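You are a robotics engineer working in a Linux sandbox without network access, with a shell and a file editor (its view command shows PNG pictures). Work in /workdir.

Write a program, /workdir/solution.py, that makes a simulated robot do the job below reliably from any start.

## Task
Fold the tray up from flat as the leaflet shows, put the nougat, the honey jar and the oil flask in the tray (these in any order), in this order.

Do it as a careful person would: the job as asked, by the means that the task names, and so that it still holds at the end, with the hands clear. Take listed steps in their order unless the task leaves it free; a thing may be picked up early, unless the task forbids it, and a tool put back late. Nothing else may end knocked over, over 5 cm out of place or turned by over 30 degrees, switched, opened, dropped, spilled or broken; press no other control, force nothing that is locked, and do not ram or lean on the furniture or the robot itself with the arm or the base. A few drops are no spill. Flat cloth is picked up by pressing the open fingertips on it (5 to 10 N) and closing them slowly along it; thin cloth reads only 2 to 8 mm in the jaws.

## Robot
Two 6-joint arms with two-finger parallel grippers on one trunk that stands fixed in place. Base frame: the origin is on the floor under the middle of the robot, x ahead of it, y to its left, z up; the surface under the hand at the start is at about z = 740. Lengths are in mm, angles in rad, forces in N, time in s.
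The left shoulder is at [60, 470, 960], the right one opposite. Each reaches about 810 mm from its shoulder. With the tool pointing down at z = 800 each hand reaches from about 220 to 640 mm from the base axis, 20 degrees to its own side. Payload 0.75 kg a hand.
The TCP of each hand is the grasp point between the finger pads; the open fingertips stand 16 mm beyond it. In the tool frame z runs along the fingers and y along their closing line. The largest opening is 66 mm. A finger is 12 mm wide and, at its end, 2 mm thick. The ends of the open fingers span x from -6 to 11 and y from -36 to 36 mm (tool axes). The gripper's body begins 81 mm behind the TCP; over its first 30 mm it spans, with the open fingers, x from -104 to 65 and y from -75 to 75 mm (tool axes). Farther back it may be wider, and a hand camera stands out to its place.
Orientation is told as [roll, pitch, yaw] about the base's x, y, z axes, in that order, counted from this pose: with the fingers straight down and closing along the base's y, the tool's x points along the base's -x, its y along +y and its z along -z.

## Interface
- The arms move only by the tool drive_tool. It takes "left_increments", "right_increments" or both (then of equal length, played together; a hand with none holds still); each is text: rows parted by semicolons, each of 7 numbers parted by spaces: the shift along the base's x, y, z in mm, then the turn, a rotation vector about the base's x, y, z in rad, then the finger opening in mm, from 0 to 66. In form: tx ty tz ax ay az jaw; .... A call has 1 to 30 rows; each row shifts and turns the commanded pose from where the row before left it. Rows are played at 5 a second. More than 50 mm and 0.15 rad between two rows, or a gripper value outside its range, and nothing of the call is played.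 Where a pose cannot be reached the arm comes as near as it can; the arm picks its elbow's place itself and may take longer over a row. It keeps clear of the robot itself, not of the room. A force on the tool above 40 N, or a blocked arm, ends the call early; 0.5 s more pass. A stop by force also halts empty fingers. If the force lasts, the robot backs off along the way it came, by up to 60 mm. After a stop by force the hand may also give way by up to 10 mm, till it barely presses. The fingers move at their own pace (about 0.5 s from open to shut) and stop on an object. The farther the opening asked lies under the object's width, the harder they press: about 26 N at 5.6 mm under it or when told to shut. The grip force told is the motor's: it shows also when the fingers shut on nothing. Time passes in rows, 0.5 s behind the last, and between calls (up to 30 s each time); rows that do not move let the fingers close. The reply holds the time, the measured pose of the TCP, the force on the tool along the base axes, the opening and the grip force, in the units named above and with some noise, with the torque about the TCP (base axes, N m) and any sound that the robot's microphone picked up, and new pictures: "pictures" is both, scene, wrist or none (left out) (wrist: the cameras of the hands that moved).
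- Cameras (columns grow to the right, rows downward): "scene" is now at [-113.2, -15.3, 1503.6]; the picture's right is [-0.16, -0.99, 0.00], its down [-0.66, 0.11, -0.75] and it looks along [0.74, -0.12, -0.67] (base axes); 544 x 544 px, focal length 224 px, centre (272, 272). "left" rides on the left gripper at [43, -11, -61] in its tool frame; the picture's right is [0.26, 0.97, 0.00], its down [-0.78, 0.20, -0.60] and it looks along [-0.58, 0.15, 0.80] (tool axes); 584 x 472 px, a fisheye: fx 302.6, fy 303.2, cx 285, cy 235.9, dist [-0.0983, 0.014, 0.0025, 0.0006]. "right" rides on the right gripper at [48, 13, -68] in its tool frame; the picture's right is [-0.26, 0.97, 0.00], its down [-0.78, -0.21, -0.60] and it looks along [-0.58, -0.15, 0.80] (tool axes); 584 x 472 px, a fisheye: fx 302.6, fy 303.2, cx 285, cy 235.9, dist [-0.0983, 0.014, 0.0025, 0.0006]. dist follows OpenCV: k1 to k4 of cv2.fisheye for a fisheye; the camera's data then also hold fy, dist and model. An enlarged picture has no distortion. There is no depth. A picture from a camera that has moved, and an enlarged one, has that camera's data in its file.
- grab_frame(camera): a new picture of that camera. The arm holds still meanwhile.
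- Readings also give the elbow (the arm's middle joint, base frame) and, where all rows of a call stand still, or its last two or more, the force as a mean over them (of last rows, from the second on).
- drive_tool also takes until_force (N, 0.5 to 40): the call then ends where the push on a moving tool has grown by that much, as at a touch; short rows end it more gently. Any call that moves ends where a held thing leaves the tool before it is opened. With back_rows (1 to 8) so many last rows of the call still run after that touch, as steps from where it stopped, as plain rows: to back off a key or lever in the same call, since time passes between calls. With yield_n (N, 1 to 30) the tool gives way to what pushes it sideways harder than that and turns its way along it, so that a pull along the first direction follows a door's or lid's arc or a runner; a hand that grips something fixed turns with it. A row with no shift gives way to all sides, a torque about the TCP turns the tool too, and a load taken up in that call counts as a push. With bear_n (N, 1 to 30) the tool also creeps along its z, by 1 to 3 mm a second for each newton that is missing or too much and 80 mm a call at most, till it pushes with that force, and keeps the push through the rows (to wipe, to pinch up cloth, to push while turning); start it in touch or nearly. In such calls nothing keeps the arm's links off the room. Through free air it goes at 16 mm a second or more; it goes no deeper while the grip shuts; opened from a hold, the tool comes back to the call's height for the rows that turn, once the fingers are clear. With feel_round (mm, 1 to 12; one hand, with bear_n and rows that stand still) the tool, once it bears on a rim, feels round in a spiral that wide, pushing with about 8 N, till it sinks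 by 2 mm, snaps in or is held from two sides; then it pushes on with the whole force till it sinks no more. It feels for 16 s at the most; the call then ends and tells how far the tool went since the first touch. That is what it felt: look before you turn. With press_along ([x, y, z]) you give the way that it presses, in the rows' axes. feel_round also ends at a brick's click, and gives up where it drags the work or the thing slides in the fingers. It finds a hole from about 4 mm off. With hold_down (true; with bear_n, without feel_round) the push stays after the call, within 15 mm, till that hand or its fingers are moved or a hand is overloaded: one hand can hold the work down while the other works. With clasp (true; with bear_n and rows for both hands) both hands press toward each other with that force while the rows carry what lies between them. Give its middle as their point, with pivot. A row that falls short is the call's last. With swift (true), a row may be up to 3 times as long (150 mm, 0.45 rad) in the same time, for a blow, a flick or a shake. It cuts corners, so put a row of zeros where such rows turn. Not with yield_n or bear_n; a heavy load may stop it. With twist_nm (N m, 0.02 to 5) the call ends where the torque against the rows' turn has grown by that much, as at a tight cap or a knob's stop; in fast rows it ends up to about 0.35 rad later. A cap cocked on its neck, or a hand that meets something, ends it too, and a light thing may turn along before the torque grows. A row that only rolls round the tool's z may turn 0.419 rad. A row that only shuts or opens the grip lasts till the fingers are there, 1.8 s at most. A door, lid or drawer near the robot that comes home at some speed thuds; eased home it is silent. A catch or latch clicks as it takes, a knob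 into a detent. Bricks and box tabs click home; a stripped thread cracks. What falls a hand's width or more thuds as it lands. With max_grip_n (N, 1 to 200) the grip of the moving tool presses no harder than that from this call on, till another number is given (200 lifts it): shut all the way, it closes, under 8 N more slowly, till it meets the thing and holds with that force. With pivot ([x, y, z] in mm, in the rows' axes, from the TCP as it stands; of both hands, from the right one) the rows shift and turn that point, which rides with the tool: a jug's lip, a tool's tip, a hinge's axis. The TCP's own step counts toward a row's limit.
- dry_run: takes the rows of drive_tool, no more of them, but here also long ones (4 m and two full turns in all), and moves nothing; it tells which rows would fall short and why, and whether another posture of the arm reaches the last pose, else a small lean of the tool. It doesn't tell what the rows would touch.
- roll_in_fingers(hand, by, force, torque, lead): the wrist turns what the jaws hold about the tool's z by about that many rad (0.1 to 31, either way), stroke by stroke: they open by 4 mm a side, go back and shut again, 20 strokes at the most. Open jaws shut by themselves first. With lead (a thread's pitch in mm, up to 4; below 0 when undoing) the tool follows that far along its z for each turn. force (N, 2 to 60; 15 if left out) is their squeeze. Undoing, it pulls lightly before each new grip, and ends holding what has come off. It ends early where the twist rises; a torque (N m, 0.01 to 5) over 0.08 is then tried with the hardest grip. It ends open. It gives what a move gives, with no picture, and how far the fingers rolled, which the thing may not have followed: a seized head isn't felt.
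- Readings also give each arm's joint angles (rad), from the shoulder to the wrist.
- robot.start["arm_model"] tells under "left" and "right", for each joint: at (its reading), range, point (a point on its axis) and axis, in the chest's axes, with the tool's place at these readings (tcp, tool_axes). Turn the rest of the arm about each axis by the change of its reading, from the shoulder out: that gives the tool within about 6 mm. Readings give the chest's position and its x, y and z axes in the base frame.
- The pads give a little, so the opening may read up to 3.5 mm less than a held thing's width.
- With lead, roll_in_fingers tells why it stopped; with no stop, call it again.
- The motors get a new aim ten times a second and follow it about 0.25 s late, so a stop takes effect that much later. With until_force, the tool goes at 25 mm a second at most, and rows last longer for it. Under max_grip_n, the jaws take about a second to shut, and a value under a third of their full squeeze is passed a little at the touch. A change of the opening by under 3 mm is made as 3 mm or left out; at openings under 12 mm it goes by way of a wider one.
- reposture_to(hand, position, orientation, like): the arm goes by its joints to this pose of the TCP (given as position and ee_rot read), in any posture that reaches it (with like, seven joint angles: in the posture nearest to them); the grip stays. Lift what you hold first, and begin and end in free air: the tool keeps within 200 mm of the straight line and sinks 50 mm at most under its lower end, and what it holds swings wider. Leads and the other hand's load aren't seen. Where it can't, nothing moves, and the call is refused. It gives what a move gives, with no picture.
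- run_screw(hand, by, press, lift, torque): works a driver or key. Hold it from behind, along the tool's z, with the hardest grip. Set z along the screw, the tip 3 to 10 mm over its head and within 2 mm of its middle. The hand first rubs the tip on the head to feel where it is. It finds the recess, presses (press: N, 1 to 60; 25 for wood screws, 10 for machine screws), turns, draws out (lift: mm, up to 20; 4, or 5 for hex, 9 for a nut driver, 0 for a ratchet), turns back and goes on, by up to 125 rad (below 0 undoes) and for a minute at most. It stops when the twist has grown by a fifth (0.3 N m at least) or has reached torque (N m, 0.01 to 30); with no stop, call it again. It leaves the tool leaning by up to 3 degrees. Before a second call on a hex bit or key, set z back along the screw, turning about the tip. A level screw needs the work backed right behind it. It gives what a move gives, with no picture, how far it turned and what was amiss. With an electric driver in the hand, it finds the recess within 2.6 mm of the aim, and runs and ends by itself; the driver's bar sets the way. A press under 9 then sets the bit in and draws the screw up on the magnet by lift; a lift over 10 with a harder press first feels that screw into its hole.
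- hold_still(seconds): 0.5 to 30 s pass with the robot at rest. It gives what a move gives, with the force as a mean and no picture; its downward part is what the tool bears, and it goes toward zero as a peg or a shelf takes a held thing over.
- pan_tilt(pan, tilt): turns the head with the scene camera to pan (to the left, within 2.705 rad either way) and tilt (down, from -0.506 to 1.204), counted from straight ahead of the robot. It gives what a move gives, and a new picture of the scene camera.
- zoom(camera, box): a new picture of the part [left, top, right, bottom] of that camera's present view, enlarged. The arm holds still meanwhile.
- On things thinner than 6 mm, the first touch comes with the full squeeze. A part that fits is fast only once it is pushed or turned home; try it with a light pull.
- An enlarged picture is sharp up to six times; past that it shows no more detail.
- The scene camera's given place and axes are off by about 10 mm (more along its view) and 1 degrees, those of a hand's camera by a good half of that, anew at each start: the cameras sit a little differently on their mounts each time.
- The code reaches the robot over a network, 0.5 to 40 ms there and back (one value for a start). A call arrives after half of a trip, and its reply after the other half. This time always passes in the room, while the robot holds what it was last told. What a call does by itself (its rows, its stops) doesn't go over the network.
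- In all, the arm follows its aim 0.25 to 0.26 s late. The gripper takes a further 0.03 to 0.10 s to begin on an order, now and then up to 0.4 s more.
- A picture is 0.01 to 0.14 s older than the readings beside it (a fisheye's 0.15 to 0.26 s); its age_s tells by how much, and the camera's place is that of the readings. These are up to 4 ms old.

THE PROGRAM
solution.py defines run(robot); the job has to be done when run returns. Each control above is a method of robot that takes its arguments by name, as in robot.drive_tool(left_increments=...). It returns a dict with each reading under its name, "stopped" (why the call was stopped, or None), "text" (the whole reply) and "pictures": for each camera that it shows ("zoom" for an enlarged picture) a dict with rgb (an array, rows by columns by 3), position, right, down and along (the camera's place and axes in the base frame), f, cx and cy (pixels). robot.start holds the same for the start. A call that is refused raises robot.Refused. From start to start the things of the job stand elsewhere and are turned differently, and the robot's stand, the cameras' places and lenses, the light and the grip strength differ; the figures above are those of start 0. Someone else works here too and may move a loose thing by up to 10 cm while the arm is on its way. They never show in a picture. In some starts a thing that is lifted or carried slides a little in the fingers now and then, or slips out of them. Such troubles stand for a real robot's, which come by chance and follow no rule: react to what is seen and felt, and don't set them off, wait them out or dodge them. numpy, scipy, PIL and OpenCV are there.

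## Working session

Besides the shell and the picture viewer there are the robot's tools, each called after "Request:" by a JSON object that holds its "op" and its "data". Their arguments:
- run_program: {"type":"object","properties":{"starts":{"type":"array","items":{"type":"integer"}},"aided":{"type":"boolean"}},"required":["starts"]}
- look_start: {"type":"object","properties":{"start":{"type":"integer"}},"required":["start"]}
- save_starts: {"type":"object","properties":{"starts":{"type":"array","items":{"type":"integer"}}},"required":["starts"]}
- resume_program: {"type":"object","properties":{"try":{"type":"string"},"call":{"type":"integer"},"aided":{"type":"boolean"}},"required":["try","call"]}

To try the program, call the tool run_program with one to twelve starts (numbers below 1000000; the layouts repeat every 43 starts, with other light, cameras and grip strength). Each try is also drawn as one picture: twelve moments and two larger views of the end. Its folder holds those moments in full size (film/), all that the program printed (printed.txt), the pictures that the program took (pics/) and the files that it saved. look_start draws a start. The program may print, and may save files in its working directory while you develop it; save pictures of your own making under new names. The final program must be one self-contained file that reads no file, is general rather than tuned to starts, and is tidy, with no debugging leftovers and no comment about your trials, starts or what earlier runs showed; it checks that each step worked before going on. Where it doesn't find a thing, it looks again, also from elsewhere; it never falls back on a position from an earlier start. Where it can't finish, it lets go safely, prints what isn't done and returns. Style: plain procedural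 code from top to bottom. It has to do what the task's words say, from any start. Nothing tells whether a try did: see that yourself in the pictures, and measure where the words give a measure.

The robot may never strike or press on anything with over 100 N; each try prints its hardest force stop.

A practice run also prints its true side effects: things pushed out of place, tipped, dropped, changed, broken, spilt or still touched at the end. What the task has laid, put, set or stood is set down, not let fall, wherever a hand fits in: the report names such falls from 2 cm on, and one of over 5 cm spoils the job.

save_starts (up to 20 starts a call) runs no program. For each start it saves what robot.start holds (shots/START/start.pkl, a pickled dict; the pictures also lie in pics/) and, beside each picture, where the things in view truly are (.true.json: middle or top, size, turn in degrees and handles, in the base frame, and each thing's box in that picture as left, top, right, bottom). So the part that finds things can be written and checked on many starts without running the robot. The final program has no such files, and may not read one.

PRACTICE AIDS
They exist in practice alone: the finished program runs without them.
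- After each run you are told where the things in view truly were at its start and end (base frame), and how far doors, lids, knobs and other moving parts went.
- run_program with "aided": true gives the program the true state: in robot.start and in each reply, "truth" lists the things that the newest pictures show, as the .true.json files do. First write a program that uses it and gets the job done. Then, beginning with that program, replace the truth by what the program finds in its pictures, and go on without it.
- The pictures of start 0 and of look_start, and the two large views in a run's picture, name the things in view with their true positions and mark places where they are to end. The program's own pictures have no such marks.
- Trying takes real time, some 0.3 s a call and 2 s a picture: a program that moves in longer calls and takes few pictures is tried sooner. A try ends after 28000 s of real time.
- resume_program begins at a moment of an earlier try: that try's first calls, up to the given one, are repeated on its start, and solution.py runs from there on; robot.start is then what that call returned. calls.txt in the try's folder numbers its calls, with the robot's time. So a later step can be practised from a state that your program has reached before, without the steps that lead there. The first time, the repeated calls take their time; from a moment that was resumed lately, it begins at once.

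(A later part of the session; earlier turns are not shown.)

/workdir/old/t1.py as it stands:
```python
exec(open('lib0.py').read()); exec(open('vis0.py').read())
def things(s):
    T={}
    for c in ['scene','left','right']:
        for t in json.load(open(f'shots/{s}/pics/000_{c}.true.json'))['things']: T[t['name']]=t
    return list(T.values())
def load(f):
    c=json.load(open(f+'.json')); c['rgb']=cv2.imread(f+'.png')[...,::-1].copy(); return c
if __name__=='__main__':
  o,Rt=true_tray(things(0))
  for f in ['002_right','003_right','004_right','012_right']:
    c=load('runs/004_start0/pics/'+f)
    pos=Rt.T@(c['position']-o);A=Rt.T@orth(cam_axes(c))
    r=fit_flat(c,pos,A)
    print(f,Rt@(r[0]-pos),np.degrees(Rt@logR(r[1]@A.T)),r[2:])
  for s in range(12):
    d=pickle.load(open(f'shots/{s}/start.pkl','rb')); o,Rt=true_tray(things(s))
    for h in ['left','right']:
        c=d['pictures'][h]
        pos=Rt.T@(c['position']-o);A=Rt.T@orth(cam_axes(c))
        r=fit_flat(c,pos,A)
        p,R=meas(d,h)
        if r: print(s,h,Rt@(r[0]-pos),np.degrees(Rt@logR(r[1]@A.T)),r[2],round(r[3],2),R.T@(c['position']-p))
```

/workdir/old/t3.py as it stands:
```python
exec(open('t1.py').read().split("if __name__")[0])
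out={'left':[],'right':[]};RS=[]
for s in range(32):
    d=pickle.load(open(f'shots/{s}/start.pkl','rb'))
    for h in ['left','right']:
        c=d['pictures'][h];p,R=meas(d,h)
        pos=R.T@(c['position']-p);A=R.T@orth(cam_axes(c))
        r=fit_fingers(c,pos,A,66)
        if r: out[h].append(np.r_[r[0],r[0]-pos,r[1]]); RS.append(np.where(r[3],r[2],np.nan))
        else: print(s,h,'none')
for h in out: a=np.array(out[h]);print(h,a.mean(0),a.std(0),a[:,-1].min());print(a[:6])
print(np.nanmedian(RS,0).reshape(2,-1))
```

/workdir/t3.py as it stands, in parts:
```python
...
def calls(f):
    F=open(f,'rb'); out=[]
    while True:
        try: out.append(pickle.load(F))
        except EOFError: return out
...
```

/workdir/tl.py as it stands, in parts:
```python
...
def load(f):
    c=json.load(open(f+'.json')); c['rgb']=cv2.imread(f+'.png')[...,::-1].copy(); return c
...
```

```bash
cd /workdir; cat src/b_estimate.py
```

```text
# ---------------------------------------------------------------- the card

CARD = 3.0
HALF_LENGTH, HALF_WIDTH, WALL_HEIGHT, EAR_ROOT = 118.2, 66.5, 53.2, 114.9
WALL = {1: 0, -1: 1}
EAR = {(1, 1): 2, (1, -1): 3, (-1, 1): 4, (-1, -1): 5}
END = {1: 6, -1: 9}
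BASE = 12


def blank_panels():
    """For each panel its outline in the flat, its parent, a point on its crease and the crease's axis."""
    panels = []
    for side in WALL:
        outline = [(-EAR_ROOT, 66.5), (EAR_ROOT, 66.5), (EAR_ROOT, 119.7), (-EAR_ROOT, 119.7)]
        panels.append((np.array(outline) * [1, side], BASE, (0, HALF_WIDTH * side, 1.5), (side, 0, 0)))
    for end, side in EAR:
        outline = [(EAR_ROOT, 69.3), (173, 69.3), (176.5, 73), (176.5, 101), (152, 114.5), (EAR_ROOT, 117.5)]
        panels.append((np.array(outline) * [end, side], WALL[side], (EAR_ROOT * end, 0, 1.5), (0, -end, 0)))
    for end, first in END.items():
        strips = ((HALF_LENGTH, 171.4, 68, 68), (171.4, 178.1, 64, 64), (178.1, 229, 63.8, 61))
        for (near, far, a, b), parent in zip(strips, (BASE, first, first + 1)):
            outline = [(near, -a), (far, -b), (far, b), (near, a)]
            panels.append((np.array(outline) * [end, 1], parent, (near * end, 0, 1.5), (0, -end, 0)))
    corners = np.array([(-1, -1), (1, -1), (1, 1), (-1, 1)]) * [HALF_LENGTH, HALF_WIDTH]
    return panels + [(corners, BASE, (0, 0, 0), (0, 0, 0))]


def rim_points(panels):
    """Points along all panels' edges: their panel, their place in the flat and their outward normal."""
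    owners, points, normals = [], [], []
    for index, (outline, *_) in enumerate(panels):
        for a, b in zip(outline, np.roll(outline, -1, 0)):
            normal = unit([a[1] - b[1], b[0] - a[0], 0])
            normal *= np.sign(normal[:2] @ (a - outline.mean(0)))
            count = max(1, int(np.linalg.norm(b - a) / 5))
            for p in a + np.outer(np.arange(count) + 0.5, b - a) / count:
                if not (abs(p[0]) > 228.9 and 20 < abs(p[1]) < 50):
                    owners.append(index)
                    points.append([*p, 0])
                    normals.append(normal)
    return np.array(owners), np.array(points), np.array(normals)


PANELS = blank_panels()
RIM = rim_points(PANELS)


def panel_frames(angles):
    turns, shifts = np.tile(np.eye(3), (13, 1, 1)), np.zeros((13, 3))
    for index, (_, parent, crease, axis) in enumerate(PANELS[:BASE]):
        fold = spin(np.radians(angles[index]) * np.array(axis))
        turns[index] = turns[parent] @ fold
        shifts[index] = shifts[parent] + turns[parent] @ (crease - fold @ crease)
    return turns, shifts


def folded(frames, owners, points):
    return np.einsum("nij,nj->ni", frames[0][owners], points) + frames[1][owners]


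def card_mask(picture, place, axes, angles, scale=2):
    """Where a camera at this pose in the tray's frame would see the card's faces."""
    mask = np.zeros(np.array(picture["rgb"].shape[:2]) * scale, np.uint8)
    share = np.linspace(0, 1, 10, endpoint=False)[None, :, None]
    for (outline, *_), turn, shift in zip(PANELS, *panel_frames(angles)):
        flat = (outline[:, None] * (1 - share) + np.roll(outline, -1, 0)[:, None] * share).reshape(-1, 2)
        face = CARD * ((place - shift) @ turn[:, 2] > CARD / 2)
        pixels = project(picture, np.c_[flat, np.full(len(flat), face)] @ turn.T + shift, place, axes)
        cv2.fillPoly(mask, [np.round(((np.clip(pixels, -3000, 3000) + 0.5) * scale - 0.5) * 8).astype(np.int32)],
                     1, shift=3)
    return mask


def silhouette(picture, place, axes, angles):
    """The rim points that should show against the table: panel, place in the flat, pixel, outward normal."""
    frames = panel_frames(angles)
    owners, points, normals = RIM
    faces = ((place - frames[1]) * frames[0][:, :, 2]).sum(1) > CARD / 2
    points = points + np.outer(faces[owners], [0, 0, CARD])
    pixels, along, beyond = (project(picture, folded(frames, owners, points + step), place, axes)
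                             for step in (0, np.cross(normals, [0, 0, 1.0]), normals))
    outward = unit((along - pixels)[:, ::-1] * [-1, 1])
    outward *= np.sign(((beyond - pixels) * outward).sum(1))[:, None]
    probes = pixels[:, None] + outward[:, None] * np.array([-4, -2, 2, 5, 9])[:, None]
    covered = sample(card_mask(picture, place, axes, angles), probes * 2 + 0.5)
    keep = (covered == [1, 1, 0, 0, 0]).all(1) & (pixels > 4).all(1)
    keep &= (pixels < np.array(picture["rgb"].shape[1::-1]) - 4).all(1)
    return owners[keep], points[keep], pixels[keep], outward[keep]


def card_edges(image, pixels, outward, reach):
    """How far along each normal pale card gives way to brown wood, and whether it does."""
    steps = np.arange(-reach - 4, reach + 4.1, 0.5)
    colours = sample(image, pixels[:, None] + outward[:, None] * steps[:, None])
    inside, outside = colours[:, :-16], colours[:, 16:]
    fall = colours[:, 6:-10, 2] - colours[:, 10:-6, 2]
    fits = (outside[..., 0] > 1.45 * outside[..., 2]) & (outside[..., 0] > 25)
    fits &= (inside[..., 2] > 0.6 * inside[..., 0]) & (inside[..., 2] > 1.6 * outside[..., 2])
    rows, best = np.arange(len(pixels)), (fall * fits).argmax(1)
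    found = ((fall * fits)[rows, best] > 12) & (best > 0) & (best < fall.shape[1] - 1)
    before, peak, after = (fall[rows, np.clip(best + k, 0, fall.shape[1] - 1)] for k in (-1, 0, 1))
    fine = np.clip((before - after) / np.minimum(before - 2 * peak + after, -1e-3) / 2, -1, 1)
    return steps[8:-8][best] + fine / 2, found


def fit_card(picture, place, axes, angles, spread):
    """Refine the camera's pose in the tray's frame and the creases' angles on the card's outline.

    Gives their 18 corrections, these corrections' covariance and the panels of the edge points that agree.
    """
    image = cv2.GaussianBlur(picture["rgb"].astype(np.float32), (0, 0), 0.8)
    nudges = np.diag([0.1] * 3 + [1e-3] * 3 + [0.1] * 12)
    prior, change, reach = np.linalg.inv(spread), np.zeros(18), None

    def across(c):
        seen = project(picture, folded(panel_frames(angles + c[6:]), owners, points),
                       place + c[:3], spin(c[3:6]) @ axes)
        return ((seen - pixels) * outward).sum(1)

    for _ in range(12):
        owners, points, pixels, outward = silhouette(picture, place + change[:3], spin(change[3:6]) @ axes,
                                                     angles + change[6:])
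        if len(owners) < 10:
            break
        slopes = np.stack([across(change + nudge) / nudge.sum() for nudge in nudges], 1)
        doubt = 3 * np.sqrt(((slopes @ spread) * slopes).sum(1)) + 3
        last = reach == 3
        reach = max(3, int(min(doubt.max(), 48) if reach is None else reach * 0.65))
        offsets, found = card_edges(image, pixels, outward, reach)
        found &= abs(offsets) < doubt + 3
        width, start = max(0.7, reach / 4), change
        for _ in range(4):
            misses = slopes @ (change - start) - offsets
            weights = found / (1 + (misses / width) ** 2) / (2 * width) ** 2
            posterior = np.linalg.inv(prior + slopes.T @ (slopes * weights[:, None]))
            change = change - posterior @ (slopes.T @ (weights * misses) + prior @ change)
        if last:
            return change, posterior, owners[found & (abs(misses) < 1.5)]
    return np.zeros(18), spread, np.zeros(0, int)


# ---------------------------------------------------------------- the running estimate

OFFSETS = {LEFT: slice(0, 6), RIGHT: slice(12, 18)}
MOUNT = {LEFT: slice(6, 12), RIGHT: slice(18, 24), "scene": slice(24, 30)}
TRAY, ANGLES = slice(30, 33), slice(33, 45)


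def start_estimate():
    arm = [0.02, 0.015, 0.015, 0.05, 0.04, 0.05] + [8.0] * 3 + [0.01] * 3
    S.x = np.zeros(45)
    S.cov = np.diag(np.square(arm + arm + [10.0] * 3 + [0.02] * 3 + [20, 20, 0.1] + [0.1] * 12))
    S.mount = {}
    for hand in HANDS:
        (place, axes), (tcp, tool) = stated_camera(S.reply["pictures"][hand]), read_pose(hand)
        S.mount[hand] = (tool.T @ (place - tcp), tool.T @ axes)


def assume(indices, values, doubt):
    """Forget what is known of these entries of the estimate and take these values for them."""
    indices = np.arange(len(S.x))[indices]
    S.x[indices] = values
    S.cov[indices], S.cov[:, indices] = 0, 0
    S.cov[indices, indices] = np.square(doubt)


def crease(index):
    return ANGLES.start + index


def tray_may_have_moved(shift=3.0, turn=0.02):
    S.cov[TRAY, TRAY] += np.diag([shift, shift, turn]) ** 2


def tray_frame(x=None):
    along, left, yaw = (S.x if x is None else x)[TRAY]
    return np.array([along, left, TABLE_Z]), spin([0, 0, yaw])


def camera_pose(picture, x=None):
    x = S.x if x is None else x
    name = picture["camera"]
    mount = x[MOUNT[name]]
    if name == "scene":
        place, axes = stated_camera(picture)
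        return place + mount[:3], spin(mount[3:]) @ axes
    tcp, tool, _ = forward(name, picture["joints"] + x[OFFSETS[name]])
    lens = TIP + spin(mount[3:]) @ (S.mount[name][0] + mount[:3] - TIP)
    return tcp + tool @ lens, tool @ spin(mount[3:]) @ S.mount[name][1]


def camera_over_tray(picture, x=None):
    (place, axes), (origin, turn) = camera_pose(picture, x), tray_frame(x)
    return turn.T @ (place - origin), turn.T @ axes


def learn_from(picture):
    """Update the estimate from the card's outline; gives the panels of the edge points that agree."""
    place, axes = camera_over_tray(picture)
    slopes = np.zeros((18, len(S.x)))
    slopes[6:, ANGLES] = np.eye(12)
    for index, nudge in enumerate(np.eye(len(S.x))[:ANGLES.start] * 1e-4):
        p, a = camera_over_tray(picture, S.x + nudge)
        slopes[:6, index] = np.r_[p - place, spin_of(a @ axes.T)] / 1e-4
    spread = slopes @ S.cov @ slopes.T + np.diag(np.square([0.5] * 3 + [0.003] * 3 + [0.1] * 12))
    change, posterior, agreeing = fit_card(picture, place, axes, S.x[ANGLES], spread)
    if len(agreeing) >= 20:
        gain = S.cov @ slopes.T @ np.linalg.inv(spread)
        S.x, S.cov = S.x + gain @ change, S.cov - gain @ (spread - posterior) @ gain.T
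    return agreeing


def fingertip_outline():
    """Points on the open fingertips' outline in the tool's frame, their tangents and a point inside each finger."""
    rows = []
    for side in (1, -1):
        inner = np.array([-2.65, side * 33.5, 16])
        for start, tangent, lengths in ((inner, [-0.31, side * 0.08, -1], np.arange(2, 26, 2.0)),
                                        (inner, [1.0, 0, 0], np.arange(1.5, 9, 0.8)),
                                        (inner + [10.3, side * 1.8, 0], [0.2, side * 0.46, -1], np.arange(2, 26, 2.0))):
            rows += [(start + length * np.array(tangent), tangent, [2.5, side * 36, 4]) for length in lengths]
    return np.array(rows).transpose(1, 0, 2)


def learn_mount(picture):
    """Find a hand camera's place on its gripper from the dark open fingertips against the card."""
    hand = picture["camera"]
    place, axes = S.mount[hand]
    points, tangents, inside = fingertip_outline()
    image = cv2.GaussianBlur(np.log(picture["rgb"][..., 0].astype(np.float32) + 10), (0, 0), 0.7)
    pixels = project(picture, points, place, axes)
    outward = unit((project(picture, points + tangents / 2, place, axes) - pixels)[:, ::-1] * [-1, 1])
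    outward *= np.sign(((pixels - project(picture, inside, place, axes)) * outward).sum(1))[:, None]
    grid = np.stack(np.meshgrid(*[np.arange(-21, 21.1, 1.4)] * 3), -1).reshape(-1, 3)
    tried = project(picture, points[None, ::2] - grid[:, None], place, axes)
    contrast = sample(image, tried + 2.5 * outward[::2]) - sample(image, tried - 2.5 * outward[::2])
    shift = grid[np.clip(contrast, -0.3, 0.5).sum(1).argmax()]
    for reach in (5, 3, 2):
        pixels, steps = project(picture, points, place + shift, axes), np.arange(-reach - 1, reach + 1.1, 0.25)
        light = np.exp(sample(image, pixels[:, None] + outward[:, None] * steps[:, None]))
        rise = light[:, 8:] - light[:, :-8]
        offsets = steps[4:-4][rise.argmax(1)]
        found = (rise.max(1) > 10) & (abs(offsets) < reach)
        slopes = np.stack([((project(picture, points, place + shift + nudge, axes) - pixels) * outward).sum(1) / 0.1
                           for nudge in np.eye(3) * 0.1], 1)
        change = np.zeros(3)
        for _ in range(4):
            weights = found / (1 + (slopes @ change - offsets) ** 2)
            change = np.linalg.solve(slopes.T @ (slopes * weights[:, None]) + np.eye(3), slopes.T @ (weights * offsets))
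        shift = shift + change
    if (found & (abs(slopes @ change - offsets) < 1)).sum() < 30:
        return False
    assume(np.arange(3) + MOUNT[hand].start, shift + MOUNT_BIAS, 0.6)
    return True


MOUNT_BIAS = np.array([-0.3, 0.0, 0.6])
```

View /workdir/start0/pics/000_scene.png

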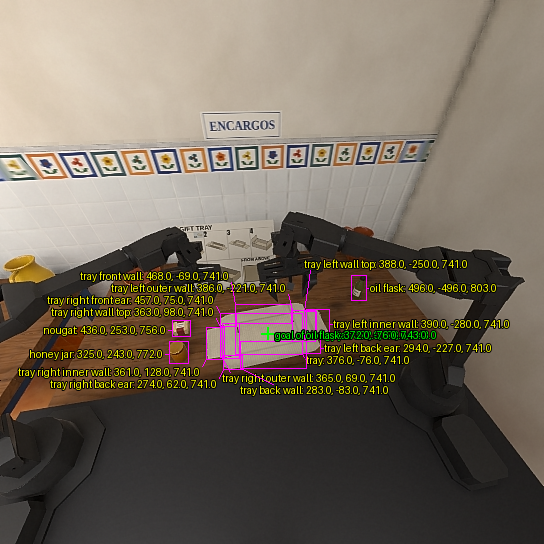

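```bash
cd /workdir; ls runs/040*; ls runs/040_start6/* | head -40; cat lg.sh; cat shots/6/pics/*scene*.true.json | head -c 3500
```

```text
runs/040_start28:
cal.pkl
calls.pkl
calls.txt
film
film.png
log.txt
pics
printed.txt
solution.py
walls.pkl

runs/040_start6:
cal.pkl
calls.pkl
calls.txt
film
film.png
log.txt
pics
printed.txt
solution.py
runs/040_start6/cal.pkl
runs/040_start6/calls.pkl
runs/040_start6/calls.txt
runs/040_start6/film.png
runs/040_start6/log.txt
runs/040_start6/printed.txt
runs/040_start6/solution.py

runs/040_start6/film:
00_0s.png
01_13s.png
02_24s.png
03_41s.png
04_56s.png
05_68s.png
06_82s.png
07_98s.png
08_117s.png
09_139s.png
10_156s.png
11_170s.png

runs/040_start6/pics:
000_left.json
000_left.png
000_right.json
000_right.png
000_scene.json
000_scene.png
003_left.json
003_left.png
007_right.json
007_right.png
015_left.json
015_left.png
018_right.json
018_right.png
021_left.json
021_left.png
023_right.json
f=$(find runs/$1* -name log.txt|head -1); awk -v a=$2 -v b=$3 '$1>=a && $1<=b' $f
{"time_s": 0.0, "things": [{"name": "tray", "centre": [332.0, -6.0, 741.0], "size": [236.0, 133.0, 3.0], "yaw": -112.0, "tilt": 0, "foot_top_z": [740.0, 743.0], "box": [257, 290, 324, 341]}, {"name": "nougat", "centre": [577.0, 190.0, 756.0], "size": [58.0, 46.0, 32.0], "yaw": -21.0, "tilt": 0, "foot_top_z": [740.0, 772.0], "box": [249, 255, 263, 269]}, {"name": "tray inside", "top": [336.0, -7.0, 743.0], "size": [192.0, 106.0], "yaw": -112.0}, {"name": "honey jar", "centre": [469.0, 453.0, 772.0], "size": [52.0, 52.0, 65.0], "yaw": -178.0, "tilt": 0, "foot_top_z": [740.0, 805.0], "box": [187, 261, 202, 278]}, {"name": "oil flask", "centre": [419.0, -311.0, 803.0], "size": [39.0, 39.0, 127.0], "yaw": -144.0, "tilt": 0, "foot_top_z": [740.0, 867.0], "box": [361,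 285, 380, 310]}, {"name": "tray right back ear", "centre": [365.0, -174.0, 741.0], "handles": [[352.0, -196.0, 741.0]], "moves": "turns", "axis": [-0.93, 0.37, 0.0], "pivot": [377.0, -147.0, 741.0], "now": 0.0, "shut_open": [90.0, 0.0], "box": [324, 305, 341, 320]}, {"name": "tray right outer wall", "centre": [279.0, -141.0, 741.0], "moves": "turns", "axis": [-0.93, 0.37, 0.0], "pivot": [289.0, -116.0, 741.0], "now": 0.0, "shut_open": [90.0, 0.0], "box": [311, 314, 337, 345]}, {"name": "tray back wall", "centre": [419.0, -40.0, 741.0], "moves": "turns", "axis": [-0.37, -0.93, 0.0], "pivot": [394.0, -30.0, 741.0], "now": 0.0, "shut_open": [90.0, 0.0], "box": [275, 282, 329, 314]}, {"name": "tray right wall top", "centre": [268.0, -169.0, 741.0], "moves": "turns", "axis": [-0.93, 0.37, 0.0], "pivot": [269.0, -165.0, 741.0], "now": 0.0, "shut_open": [90.0, 0.0], "box": [326, 321, 339, 346]}, {"name": "tray right inner wall", "centre": [257.0, -196.0, 741.0], "handles": [[251.0, -213.0, 741.0]], "moves": "turns", "axis": [-0.93, 0.37, 0.0], "pivot": [267.0, -172.0, 741.0], "now": 0.0, "shut_open": [90.0, 0.0], "box": [328, 322, 351, 349]}, {"name": "tray left front ear", "centre": [300.0, 162.0, 741.0], "handles": [[313.0, 184.0, 741.0]], "moves": "turns", "axis": [0.93, -0.37, 0.0], "pivot": [287.0, 135.0, 741.0], "now": 0.0, "shut_open": [90.0, 0.0], "box": [240, 307, 257, 322]}, {"name": "tray left outer wall", "centre": [386.0, 129.0, 741.0], "moves": "turns", "axis": [0.93, -0.37, 0.0], "pivot": [376.0, 104.0, 741.0], "now": 0.0, "shut_open": [90.0, 0.0], "box": [246, 285, 274, 312]}, {"name": "tray left wall top", "centre": [397.0, 157.0, 741.0], "moves": "turns", "axis": [0.93, -0.37, 0.0], "pivot": [395.0, 153.0, 741.0], "now": 0.0, "shut_open": [90.0, 0.0], "box":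 [246, 285, 263, 306]}, {"name": "tray right front ear", "centre": [194.0, -107.0, 741.0], "handles": [[189.0, -131.0, 741.0]], "moves": "turns", "axis": [-0.93, 0.37, 0.0], "pivot": [203.0, -78.0, 741.0], "now": 0.0, "shut_open": [90.0, 0.0]}, {"name": "tray left inner wall", "centre": [407.0, 184.0, 741.0], "handles": [[414.0, 201.0, 741.0]], "moves": "turns", "axis": [0.93, -0.37, 0.0], "pivot": [398.0, 160.0, 741.0], "now": 0.0, "shut_open": [90.0, 0.0], "box": [236, 280, 262, 305]}, {"name": "tray front wall", "centre": [246.0, 28.0, 741.0], "moves": "turns", "axis": [0.37, 0.93, 0.0], "pivot": [270.0, 18.0, 741.0], "now": 0.0, "shut_open": [90.0, 0.0], "box": [250, 313, 310, 343]}]}
```

```bash
cd /workdir; cat runs/040_start6/printed.txt; sh lg.sh 040_start6 64 400 | cut -c1-150
```

```text
slid #33 t33   | tray 388 4 87 
[-1.3  2.3  0. ]
CHECKPOINT cal 64
nip left g11 gap61.1 #77 t82 tip [74 59  2] F [ 7  8 26] w 59.6 N=8 | tray 387 4 87 
nip right g12 gap62.5 #82 t93 tip [-76  57   3] F [-9  5 28] w 62.4 N=8 | tray 387 4 87 
nip left g11 gap62.5 #90 t108 tip [76 57  2] F [ 5  3 23] w 60.4 N=13 | tray 387 4 87 
rock 8 g11 11 w58.4 #92 t110 tip [-76  58   3] F [-2  4 20] w 59.6 N=22 | tray 387 4 87 
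rock 16 g9 11 w50.8 #94 t112 tip [-76  59   3] F [-3  5 22] w 58.4 N=31 | tray 387 4 87 
rock 24 g10 9 w48.4 #96 t113 tip [-77  62   3] F [-6  6 26] w 54.4 N=39 | tray 387 4 87 
loose #102 t123  N=19 | tray 387 5 87 
est N=19
90 [-0.   0.4  0. ] [-0.2 -0.   1.4] #116 t137 tip [-30  68  46] F [-4  8  0] w 52.0 N=90 | tray 389 4 87 
128 [-0.   0.3  0. ] [-0.2 -2.1  0.6] #120 t140 tip [-30  39  37] F [-3  6  6] w 51.6 N=129 | tray 389 4 87 
128 [-0.   0.3  0. ] [-0.3 -2.2  0.3] #122 t141 tip [-30  39  37] F [4 0 2] w 51.6 N=129 | tray 389 4 87 
back #127 t153 tip [-29  94  85] F [ 0 -1 -4] w 51.2 N=76 | tray 389 3 87 
nip left g0 gap60.1 #142 t170 tip [ 79 -62   2] F [-5 -7 10] w 51.2 N=76 | tray 387 5 88 
65 loosen_wall l n10 aim 75 57 35 err -0.1 1.7 4.6 rot -0.4 -0.2 -0.6 F 0 0 0 | -1 -1 2 jaw 66 65.6 0 
65 loosen_wall r n10 aim -75 57 35 err 1.3 -0.2 7.1 rot -0.3 0.1 0.2 F 0 0 0 | 2 -0 2 jaw 66 66.0 0 
70 loosen_wall l n3 aim 75 57 9 err 1.9 0.5 -1.5 rot -0.2 -0.3 -0.3 F 0 0 0 | 3 2 2 jaw 66 65.6 0 
71 loosen_wall l n1 aim 75 57 9 err -0.6 0.4 -0.0 rot 0.1 0.2 0.1 F 0 0 0 | 3 3 1 jaw 66 65.6 0 
72 loosen_wall r n3 aim -75 57 9 err -1.1 0.1 0.2 rot -0.2 0.0 0.1 F 0 0 0 | 1 -0 2 jaw 66 66.0 0 
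73 nip l n3 aim 74 58 2 err -0.5 -0.1 0.8 rot 0.2 0.2 -0.1 F 0 0 -7 | 9 5 21 jaw 66 66.0 0 
74 nip l n2 aim 74 58 3 err 0.6 0.1 -0.3 rot 0.2 0.2 0.4 F 0 0 -18 | 2 -1 30 jaw 66 66.0 0 
75 nip l n6 aim 74 54 2 err 0.0 2.6 0.0 rot 0.1 -0.2 0.1 F 0 0 -18 | 9 8 25 jaw 58 60.0 8 
76 nip l n9 aim 74 57 2 err 0.1 2.3 0.0 rot 0.2 -0.0 0.3 F 0 0 -18 | 7 8 26 jaw 53 59.6 11 
78 nip r n3 aim -76 57 2 err -0.0 -0.9 0.8 rot -0.0 -0.6 -0.4 F 0 0 -7 | -4 2 17 jaw 66 65.6 0 
79 nip r n2 aim -76 56 3 err 0.2 -0.0 -0.0 rot 0.1 -0.2 0.2 F 0 0 -18 | -6 2 29 jaw 66 65.6 0 
80 nip r n6 aim -76 54 3 err -0.2 1.4 0.3 rot -0.1 -0.1 0.3 F 0 0 -18 | -8 6 26 jaw 59 62.4 9 
81 nip r n9 aim -76 55 3 err 0.0 1.2 0.2 rot -0.0 -0.4 0.6 F 0 0 -18 | -9 5 28 jaw 54 62.4 12 
83 ease_off l n4 aim 70 89 6 err -0.3 1.7 0.5 rot 0.0 0.0 -0.2 F 0 0 0 | 3 2 10 jaw 64 63.2 0 
84 loosen_wall r n2 aim -76 55 3 err -0.1 1.2 0.3 rot -0.3 -0.2 0.5 F 0 0 -18 | -3 2 21 jaw 54 62.0 12 
85 loosen_wall l n4 aim 75 57 8 err 0.6 -1.4 -3.6 rot 0.3 -0.0 0.0 F 0 0 0 | -5 -4 -4 jaw 66 66.0 0 
86 nip l n3 aim 76 56 2 err -0.6 0.5 0.6 rot -0.5 0.2 0.0 F 0 0 -7 | 2 -1 11 jaw 66 66.0 0 
87 nip l n2 aim 75 56 3 err 0.1 0.1 -0.0 rot -0.7 -0.2 -0.5 F 0 0 -18 | -4 -4 17 jaw 66 66.0 0 
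88 nip l n6 aim 75 53 3 err 0.3 1.8 -0.0 rot -0.3 -0.2 -0.0 F 0 0 -18 | 1 1 20 jaw 59 61.2 6 
89 nip l n9 aim 75 56 2 err 0.4 1.3 -0.1 rot -0.4 -0.1 -0.7 F 0 0 -18 | 5 3 23 jaw 55 60.4 11 
91 loosen_wall l n3 aim 76 57 2 err 0.2 0.5 -0.0 rot -0.7 -0.1 -0.6 F -0 -2 -18 | 4 4 19 jaw 46 58.4 11 
91 loosen_wall r n3 aim -76 57 3 err -0.3 0.4 -0.2 rot -0.2 -0.6 0.4 F -0 -2 -18 | -2 4 20 jaw 46 59.6 11 
93 loosen_wall l n3 aim 76 59 2 err 0.4 3.5 -0.4 rot 0.1 -0.1 0.0 F -0 -2 -18 | 3 5 23 jaw 46 50.8 9 
93 loosen_wall r n3 aim -76 58 3 err 0.0 -0.2 -0.2 rot -0.4 -0.6 0.5 F -0 -2 -18 | -3 5 22 jaw 46 58.4 11 
95 loosen_wall l n3 aim 76 66 3 err 0.3 0.8 -0.2 rot -0.4 -0.1 0.4 F -0 -2 -18 | 0 3 17 jaw 46 48.4 10 
95 loosen_wall r n3 aim -76 59 3 err -0.3 1.7 -0.7 rot 0.3 -0.4 0.2 F -0 -2 -18 | -6 6 26 jaw 46 54.4 9 
98 loosen_wall l n4 aim 76 67 4 err 0.2 1.5 -0.4 rot -0.5 -0.1 -0.1 F 0 -2 -18 | -9 -5 6 jaw 46 48.8 11 
98 loosen_wall r n5 aim -76 63 5 err -0.1 6.2 -1.5 rot 0.6 -0.1 0.4 F 0 -2 -18 | 4 1 15 jaw 46 48.4 7 
99 ease_off l n4 aim 72 93 7 err 0.4 0.5 -0.0 rot -0.2 -0.3 0.2 F 0 0 0 | -2 -1 2 jaw 53 52.8 0 
99 ease_off r n4 aim -72 94 8 err -0.1 0.0 -0.4 rot -0.2 -0.3 -0.1 F 0 0 0 | 3 -1 4 jaw 52 52.0 0 
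100 rise l n5 aim 72 94 50 err -0.3 -0.8 0.7 rot -0.0 -0.2 0.6 F 0 0 0 | 1 1 -4 jaw 66 65.6 0 
101 rise r n5 aim -72 94 50 err -2.6 -0.5 -5.0 rot 0.5 0.1 -0.2 F 0 0 0 | 2 -1 -4 jaw 66 66.0 0 
103 raise_wall r n2 aim -75 126 50 err 0.3 -0.0 1.4 rot -0.3 -0.2 -0.1 F 0 0 0 | 5 -3 -4 jaw 52 54.4 0 
104 hold_down l n8 aim 20 -20 12 err 0.7 -0.7 -2.4 rot -0.3 0.0 -0.1 F 0 0 0 | 4 5 3 jaw 0 22.4 0 
105 hold_down l n3 aim 21 -21 2 err -2.1 -2.1 1.1 rot -0.6 1.0 0.4 F 0 0 -8 | -0 -1 12 jaw 0 0.0 20 
106 hold_down l n2 aim 19 -23 3 err 0.0 -0.1 -0.5 rot -0.1 0.5 -0.1 F 0 0 -20 | -1 -2 25 jaw 0 0.0 19 
109 raise_wall r n4 aim -30 126 12 err 0.0 1.1 -0.5 rot -0.2 0.2 0.1 F 0 0 0 | -4 3 2 jaw 52 51.2 0 
110 raise_wall r n1 aim -30 124 7 err 0.7 -0.5 0.3 rot -0.6 -0.2 -0.0 F 0 0 0 | -5 3 2 jaw 52 51.2 0 
111 raise_wall r n3 aim -30 116 8 err 0.9 0.2 0.1 rot -0.0 -0.0 0.6 F -0 -5 2 | -4 7 -2 jaw 52 52.0 3 
112 raise_wall r n3 aim -30 110 21 err 0.5 1.4 -1.6 rot 0.2 0.1 0.4 F -0 -6 2 | 1 5 -6 jaw 52 52.0 2 
112 raise_wall l n1 aim 19 -23 3 err -0.0 0.4 0.0 rot -0.1 0.3 0.1 F 0 2 -20 | 4 0 25 jaw 0 0.0 20 
113 raise_wall r n3 aim -30 101 31 err 0.6 2.4 -2.0 rot 0.3 0.1 0.5 F -0 -6 2 | 1 5 -8 jaw 52 52.0 2 
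113 raise_wall l n1 aim 19 -23 3 err -0.0 0.4 0.0 rot -0.1 0.3 0.1 F 0 2 -20 | 3 -0 25 jaw 0 0.0 20 
114 raise_wall r n4 aim -30 85 41 err 0.4 -3.4 1.8 rot -0.2 -0.3 -0.7 F -0 -6 2 | -1 5 -6 jaw 52 52.0 2 
114 raise_wall l n1 aim 19 -23 3 err -0.0 0.4 0.0 rot -0.1 0.3 0.1 F 0 2 -20 | 3 1 27 jaw 0 0.0 20 
115 raise_wall r n3 aim -30 68 45 err -0.2 -0.0 1.4 rot 0.0 -0.1 0.2 F -0 -6 0 | -4 8 0 jaw 52 52.0 2 
115 raise_wall l n1 aim 19 -23 3 err -0.0 0.4 0.0 rot -0.1 0.3 0.2 F 0 2 -20 | 2 -0 26 jaw 0 0.0 20 
117 raise_wall r n3 aim -30 53 43 err -0.0 -1.0 1.4 rot -0.2 0.1 -0.7 F 0 -6 -2 | -4 8 4 jaw 52 52.0 2 
117 raise_wall l n1 aim 19 -23 3 err -0.0 0.3 0.0 rot -0.1 0.3 0.2 F 0 2 -20 | 2 -0 26 jaw 0 0.0 21 
118 raise_wall r n2 aim -30 45 39 err -0.3 -1.8 0.8 rot 0.2 -0.2 -0.2 F -0 -5 -3 | -4 7 6 jaw 52 51.6 1 
118 raise_wall l n1 aim 19 -23 3 err -0.0 0.3 0.0 rot -0.1 0.3 0.2 F 0 2 -20 | 2 0 26 jaw 0 0.0 20 
119 raise_wall r n1 aim -30 41 36 err -0.2 -2.1 0.6 rot -0.0 -0.1 -0.2 F -0 -5 -4 | -3 6 6 jaw 52 51.6 2 
119 raise_wall l n1 aim 19 -23 3 err -0.0 0.3 0.0 rot -0.1 0.3 0.2 F 0 2 -20 | 2 0 26 jaw 0 0.0 20 
121 raise_wall r n1 aim -30 41 36 err -0.3 -2.2 0.3 rot 0.2 0.1 -0.4 F -0 -5 -4 | 4 -0 2 jaw 52 51.6 1 
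121 raise_wall l n1 aim 19 -23 3 err -0.0 0.3 0.0 rot -0.1 0.3 0.2 F 0 2 -20 | 4 0 26 jaw 0 0.0 20 
124 raise_wall r n8 aim -30 94 37 err 0.3 0.9 -1.1 rot 0.3 0.1 0.0 F 0 0 0 | 5 -3 -2 jaw 52 51.2 0 
124 raise_wall l n1 aim 19 -23 3 err -0.2 0.3 0.0 rot 0.0 0.5 0.2 F 0 0 -20 | 1 -2 27 jaw 0 0.0 20 
125 rise r n5 aim -26 68 90 err 1.3 0.6 -3.1 rot 0.5 0.1 0.4 F 0 0 0 | 0 0 -3 jaw 52 51.2 0 
126 rise l n7 aim 14 -22 90 err -2.3 -1.6 -6.5 rot 0.0 -0.2 0.4 F 0 0 0 | 0 0 -4 jaw 0 0.0 21 
128 loosen_wall l n7 aim 75 -57 35 err -1.3 -1.5 9.7 rot -0.5 0.9 -0.1 F 0 0 0 | -1 -1 3 jaw 66 66.0 0 
128 loosen_wall r n10 aim -75 -57 35 err 1.5 -0.9 5.6 rot -0.2 -0.4 -0.3 F 0 0 0 | 1 -1 1 jaw 66 66.0 0 
133 loosen_wall l n3 aim 75 -57 9 err 0.7 2.2 -1.5 rot 0.4 0.2 -0.0 F 0 0 0 | 3 4 1 jaw 66 66.0 0 
134 loosen_wall l n1 aim 75 -57 9 err -0.8 1.5 -1.8 rot 0.1 -0.1 -0.4 F 0 0 0 | 6 8 3 jaw 66 66.0 0 
135 loosen_wall l n1 aim 75 -57 9 err -1.2 1.6 -1.5 rot 0.2 -0.1 -0.3 F 0 0 0 | -1 1 -0 jaw 66 66.0 0 
136 loosen_wall l n1 aim 75 -57 9 err -0.9 0.7 -2.3 rot 0.2 -0.2 0.3 F 0 0 0 | -5 -7 -2 jaw 66 66.0 0 
137 loosen_wall r n3 aim -75 -57 9 err 1.4 0.9 -0.2 rot -0.0 -0.4 -0.1 F 0 0 0 | -2 3 1 jaw 66 66.0 0 
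138 nip l n3 aim 74 -56 2 err 0.4 -2.1 1.3 rot -0.6 0.4 -0.1 F 0 0 -7 | 3 4 10 jaw 66 65.6 0 
139 nip l n2 aim 75 -58 3 err 0.6 -0.3 -0.8 rot -0.4 0.0 -0.6 F 0 0 -18 | 0 0 18 jaw 66 65.2 0 
140 nip l n6 aim 75 -55 3 err 1.3 -1.8 0.2 rot -0.4 0.0 0.2 F 0 0 -18 | -7 -9 10 jaw 57 58.4 5 
141 nip l n9 aim 75 -59 2 err 3.7 0.2 -0.2 rot 0.3 0.2 0.7 F 0 0 -18 | -5 -7 10 jaw 52 51.2 0 
```

```bash
cd /workdir; cat t3.py; cat tl.py; grep -l bear_n runs/*/solution.py | head -20; sed -n 1,8p runs/040_start6/calls.txt | cut -c1-300; python3 -c "
import pickle
f=open('runs/040_start6/calls.pkl','rb')
for i in range(75): x=pickle.load(f)
print(x[0],x[1],x[3])
"
```

```text
exec(open('tl.py').read())
def calls(f):
    F=open(f,'rb'); out=[]
    while True:
        try: out.append(pickle.load(F))
        except EOFError: return out
ALL={}
for s in(6,28):
    boot(s); C=calls(f'runs/040_start{s}/calls.pkl')
    cmd={h:list(read_pose(h)) for h in HANDS}; rec={h:[] for h in HANDS}; qp={h:read_joints(h) for h in HANDS}
    for n,k,a,out in C:
        if k!='drive_tool' and k!='hold_still': continue
        S.reply=out
        for h in HANDS:
            if h+'_increments' not in a: continue
            for row in a[h+'_increments'].split(';'):
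                r=np.array(row.split(),float); cmd[h][0]=cmd[h][0]+r[:3]; cmd[h][1]=spin(r[3:6])@cmd[h][1]
            q=read_joints(h); qc=inverse(h,*cmd[h],q); J=forward(h,q)[2]
            tau=-J.T@np.r_[out[h+'_wrist_force'],np.array(out[h+'_ft_torque'])*1000]/1000
            rec[h].append(np.r_[n,qc-q,tau,q-qp[h],q,where(h,TIP,TABLE)[0][2]]); qp[h]=q
    for h in HANDS:
        R=np.array(rec[h]); ALL[s,h]=R
        print(s,h)
        for j in range(6):
            A=np.c_[R[:,1+j],np.ones(len(R))]; c,*_=np.linalg.lstsq(A,R[:,7+j],rcond=None)
            free=(R[:,-1]>15)&(abs(R[:,13+j])>.03)
            fr=R[free,7+j]*np.sign(R[free,13+j]); 
            print('  j',j,'K %.0f off %.2f res %.2f'%(c[0],c[1],np.std(A@c-R[:,7+j])),'| friction up %.2f±%.2f down %.2f±%.2f'%(R[free&(R[:,13+j]>0),7+j].mean(),R[free&(R[:,13+j]>0),7+j].std(),R[free&(R[:,13+j]<0),7+j].mean(),R[free&(R[:,13+j]<0),7+j].std()))
pickle.dump(ALL,open('tmp/all.pkl','wb'))
import glob,json,pickle,sys,time
exec(''.join(open(f).read() for f in sorted(glob.glob('src/[a-y]_*.py'))))
np.set_printoptions(precision=2,suppress=True,linewidth=200)
def load(f):
    c=json.load(open(f+'.json')); c['rgb']=cv2.imread(f+'.png')[...,::-1].copy(); return c
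def things(s):
    T={}
    for c in ['scene','left','right']:
        for t in json.load(open(f'shots/{s}/pics/000_{c}.true.json'))['things']: T[t['name']]=t
    return T
def boot(s):
    S.reply=pickle.load(open(f'shots/{s}/start.pkl','rb')); S.arm={h:arm_model(h) for h in HANDS}; start_estimate()
runs/007_start0/solution.py
runs/008_start0/solution.py
runs/009_start0/solution.py
runs/011_start0/solution.py
runs/012_start0/solution.py
runs/013_start0/solution.py
runs/014_start0/solution.py
runs/015_start0/solution.py
runs/016_start0/solution.py
runs/017_start0/solution.py
runs/018_start0/solution.py
runs/019_start0/solution.py
runs/020_start0/solution.py
runs/021_start0/solution.py
runs/022_start0/solution.py
runs/023_start0/solution.py
runs/024_start0/solution.py
runs/025_start0/solution.py
runs/026_start0/solution.py
runs/027_start14/solution.py
1 3.8 s drive_tool
2 4.8 s hold_still
3 4.9 s grab_frame
4 7.2 s drive_tool
5 8.2 s hold_still
6 8.3 s grab_frame
7 10.2 s drive_tool
8 11.3 s drive_tool
75 drive_tool {'stopped': None, 'text': "t: 74.7\nleft_position: [299.9, 79.9, 758.8]\nleft_ee_rot: [0.066, -0.393, -1.667]\nleft_wrist_force: [-7.5, 9.6, 25.0]\nleft_mean force: [-7.42, 8.87, 25.51]\nleft_ft_torque: [0.06, -0.85, 0.4]\nleft_width: 60.0\nleft_gripper_force: 7.6\nleft_joint angles: [0.929, 0.56, 0.0, 1.934, 0.611, 0.368, -1.267]\nleft_elbow: [186.0, 302.0, 1182.0]\nright_position: [287.3, -63.6, 762.4]\nright_ee_rot: [-0.078, -0.361, 1.625]\nright_wrist_force: [0.7, 0.2, 2.2]\nright_mean force: [0.16, 0.61, 1.95]\nright_ft_torque: [-0.09, -0.01, 0.08]\nright_width: 66.0\nright_gripper_force: 0.1\nright_joint angles: [1.0, 0.562, 0.0, 1.901, 0.408, 0.367, -0.972]\nright_elbow: [174.0, -292.9, 1182.1]\nleft joints allow a turn about the tool's z of: [1.745, -4.363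]\nchest position: [-0.4, -0.1, 959.9]\nchest axes: [[1.0, 0.0, 0.0004], [0.0, 1.0, -0.0001], [-0.0004, 0.0001, 1.0]]\nhead pan, tilt: [0.168, 0.846]", 't': 74.7, 'left_position': [299.9, 79.9, 758.8], 'left_ee_rot': [0.066, -0.393, -1.667], 'left_wrist_force': [-7.5, 9.6, 25.0], 'left_mean force': [-7.42, 8.87, 25.51], 'left_ft_torque': [0.06, -0.85, 0.4], 'left_width': 60.0, 'left_gripper_force': 7.6, 'left_joint angles': [0.929, 0.56, 0.0, 1.934, 0.611, 0.368, -1.267], 'left_elbow': [186.0, 302.0, 1182.0], 'right_position': [287.3, -63.6, 762.4], 'right_ee_rot': [-0.078, -0.361, 1.625], 'right_wrist_force': [0.7, 0.2, 2.2], 'right_mean force': [0.16, 0.61, 1.95], 'right_ft_torque': [-0.09, -0.01, 0.08], 'right_width': 66.0, 'right_gripper_force': 0.1, 'right_joint angles': [1.0, 0.562, 0.0, 1.901, 0.408, 0.367, -0.972], 'right_elbow': [174.0, -292.9, 1182.1], "left joints allow a turn about the tool's z of": [1.745, -4.363], 'chest position': [-0.4, -0.1, 959.9], 'chest axes': [[1.0, 0.0, 0.0004], [0.0, 1.0, -0.0001], [-0.0004, 0.0001, 1.0]], 'head pan, tilt': [0.168, 0.846]}
```

```bash
cd /workdir; cat > t4.py <<'E'
exec(open('tl.py').read())
np.set_printoptions(precision=1,suppress=True,linewidth=200)
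ALL=pickle.load(open('tmp/all.pkl','rb'))
R=ALL[6,'left']
for r in R:
    if r[0]>=65: print(int(r[0]),'e',(r[1:7]*1000).round(0).astype(int),'tau',r[7:13],'dq',(r[13:19]*1000).round(0).astype(int))
for key,R in ALL.items():
    d=np.diff(R,axis=0); small=abs(R[1:,13:19]).max(1)<.06
    for j in range(6):
        x=d[small,1+j]; y=d[small,7+j]; K=x@y/(x@x); print(key,j,'K %.0f res %.2f of %.2f'%(K,np.std(y-K*x),np.std(y)),end=' | ')
    print()
E
python3 t4.py | sed 's/  */ /g'
```

```text
65 e [ 11 15 8 -24 -42 31] tau [-0.1 1.1 1.1 -0. 0.2 0.1] dq [ 290 -151 572 83 -527 66]
70 e [ 11 15 -9 -14 -37 30] tau [-0.1 0.4 -0.8 0.1 -0.5 0.1] dq [ -5 81 2 93 -69 -101]
71 e [ 11 8 -10 -27 -34 40] tau [-0.5 -0.4 -1.5 0.1 -0.6 0. ] dq [ 0 0 -5 16 4 -5]
73 e [ 13 29 0 -28 -43 45] tau [ 0. 7.1 0.5 -0. -1.4 0.1] dq [ -2 17 -3 33 -9 -36]
74 e [ 15 46 15 -40 -30 52] tau [ 0.5 12.5 6. -0.6 0.1 0. ] dq [-2 0 3 15 -3 -8]
75 e [ 5 49 5 -16 -26 22] tau [-0.2 9.4 1.5 -0.1 -0.3 -0. ] dq [ -1 1 -5 -12 5 13]
76 e [ 6 46 4 -19 -26 21] tau [-0.8 10.2 2.3 -0.5 -0.8 -0.1] dq [-44 24 -72 18 160 -2]
83 e [ 7 15 2 -15 -34 25] tau [-0.2 3.7 0.9 -0.1 -0.4 0. ] dq [ 2 -1 1 0 2 -2]
85 e [ 20 -18 10 -36 -42 52] tau [ 0.1 -0.7 1.4 -0.1 0.7 0. ] dq [ 31 -24 55 -37 -119 16]
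86 e [ 16 19 7 -34 -27 52] tau [0.7 4.9 2.4 0. 0.6 0.1] dq [ 4 3 6 12 -18 -12]
87 e [ 12 35 23 -21 -19 51] tau [ 0.4 9.2 6.9 -0.3 2. 0.3] dq [ 4 -1 3 -15 -9 5]
88 e [ 10 37 10 -24 -21 37] tau [-0.2 8.7 4.4 -0.4 0.5 0.1] dq [ 1 1 -1 -15 -2 12]
89 e [ 13 36 10 -26 -23 60] tau [-0. 9.8 3.7 0. 0.6 0.3] dq [-11 4 -11 20 28 -24]
91 e [ 1 33 8 -17 -23 46] tau [-0.4 7.8 2.6 -0.3 -0.4 0.2] dq [-50 29 -78 41 175 -16]
93 e [ -1 31 5 -24 -33 31] tau [-1. 9.3 2.8 -1. -1.6 0.1] dq [-47 45 -87 36 184 12]
95 e [ 0 29 6 -24 -27 24] tau [-0.9 7.7 3.2 -1. -0.6 0.2] dq [-40 54 -87 27 156 17]
98 e [ 4 11 20 -25 -29 38] tau [-0.4 4.8 5.5 -0.7 1.7 0.1] dq [ 101 -111 199 -61 -369 -21]
99 e [ 12 2 10 -10 -32 23] tau [ 0. 1.3 1.5 -0.2 0.5 0. ] dq [ 3 -2 2 -11 -3 15]
100 e [ 14 -19 -1 -17 -34 20] tau [ 0. -1.9 -1.3 0.2 -0. -0. ] dq [ 2 -104 -8 -98 90 127]
104 e [ 12 -2 0 -3 -40 11] tau [-0.6 0.1 -1.7 0.2 -1.2 0. ] dq [-109 325 -422 137 -3 -231]
105 e [ 13 19 5 -31 -26 29] tau [ 0.3 6.9 3.9 -0.7 0.3 -0. ] dq [ -1 15 4 40 -30 -39]
106 e [ 15 42 23 -39 -31 34] tau [ 0.4 14.2 8.1 -1.4 0.8 0.1] dq [ -3 0 6 22 -6 -26]
112 e [ 22 45 22 -27 -28 19] tau [ 1.4 13.3 6.3 -1. 0.4 0. ] dq [ -1 -1 4 12 -5 -11]
113 e [ 22 45 21 -30 -27 20] tau [ 1.1 13.9 7. -1.1 0.5 0.1] dq [ 0 0 1 2 -1 -1]
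114 e [ 22 45 21 -30 -27 20] tau [ 0.7 14.5 7.2 -1.2 0.3 0.1] dq [0 0 0 0 0 0]
115 e [ 22 45 20 -30 -26 20] tau [ 0.9 14.5 7.5 -1.3 0.5 0. ] dq [ 0 0 0 0 -1 1]
117 e [ 22 45 21 -29 -27 19] tau [ 0.9 14.2 7.3 -1.2 0.5 0. ] dq [0 0 0 0 0 0]
118 e [ 22 45 21 -29 -27 19] tau [ 0.7 14.1 7.2 -1.2 0.4 0.1] dq [0 0 0 0 0 0]
119 e [ 22 45 21 -29 -27 19] tau [ 0.6 14.2 7.2 -1.2 0.4 0.1] dq [0 0 0 0 0 0]
121 e [ 22 45 21 -29 -27 19] tau [ 1.2 14. 6.8 -1.1 0.3 0. ] dq [0 0 0 0 0 0]
124 e [ 12 44 19 -34 -30 21] tau [ 1.3 15.1 8.2 -1.3 0.7 0.1] dq [-1 0 0 4 1 -2]
126 e [ 8 -37 8 -9 -29 9] tau [ 0. -2. -1.2 0.2 -0. -0. ] dq [ 4 -149 -22 -145 129 191]
128 e [ 9 -3 21 -9 -39 8] tau [-0.1 2. 1.4 -0.2 0.2 -0. ] dq [-139 197 -293 -174 257 36]
133 e [ 12 -3 5 -14 -38 11] tau [-0.3 -0.3 -1.3 0. -1. -0. ] dq [ 0 67 4 13 -47 -22]
134 e [ 9 -8 8 -14 -35 14] tau [-0.2 -0.2 -2.2 0.2 -1.6 -0. ] dq [ 5 6 -13 -11 4 5]
135 e [ 5 -29 22 -12 -43 16] tau [-0.6 -0.1 -0.1 -0.1 -0. 0. ] dq [ 0 0 -1 0 1 3]
136 e [ 2 -35 25 -8 -42 7] tau [ 0.4 0.2 2. -0.2 1.5 -0. ] dq [-1 1 1 -1 -4 9]
138 e [ 5 6 17 -20 -33 17] tau [-0.4 4.9 1.5 -0.4 -0.6 0.1] dq [ -3 3 6 8 -19 -17]
139 e [ 5 21 34 -31 -34 17] tau [ 0.2 10.9 5.8 -0.9 0.7 0. ] dq [ 0 -1 4 -1 -5 -12]
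140 e [ 9 2 42 -24 -38 1] tau [ 0.1 7.7 6.5 -1.2 2. -0. ] dq [ 1 -13 25 1 -18 -4]
141 e [ 14 9 28 -39 -35 6] tau [ 0.3 6.9 5.6 -1. 1.6 -0.2] dq [ 21 -69 133 -25 -155 -3]
(6, 'left') 0 K 63 res 0.49 of 0.57 | (6, 'left') 1 K 197 res 1.76 of 3.34 | (6, 'left') 2 K 241 res 1.36 of 2.31 | (6, 'left') 3 K 23 res 0.24 of 0.33 | (6, 'left') 4 K 11 res 0.89 of 0.89 | (6, 'left') 5 K 4 res 0.07 of 0.08 | 
(6, 'right') 0 K 72 res 0.32 of 0.64 | (6, 'right') 1 K 151 res 1.78 of 2.48 | (6, 'right') 2 K 110 res 0.99 of 1.35 | (6, 'right') 3 K 4 res 0.17 of 0.17 | (6, 'right') 4 K 8 res 0.58 of 0.58 | (6, 'right') 5 K 2 res 0.06 of 0.07 | 
(28, 'left') 0 K 53 res 0.40 of 0.46 | (28, 'left') 1 K 251 res 1.54 of 3.94 | (28, 'left') 2 K 255 res 1.51 of 2.58 | (28, 'left') 3 K 37 res 0.24 of 0.37 | (28, 'left') 4 K 55 res 0.72 of 0.80 | (28, 'left') 5 K 8 res 0.05 of 0.08 | 
(28, 'right') 0 K 84 res 0.52 of 0.89 | (28, 'right') 1 K 142 res 2.12 of 3.06 | (28, 'right') 2 K 185 res 1.24 of 2.21 | (28, 'right') 3 K 17 res 0.23 of 0.28 | (28, 'right') 4 K 0 res 1.02 of 1.02 | (28, 'right') 5 K 1 res 0.05 of 0.06 | 
```

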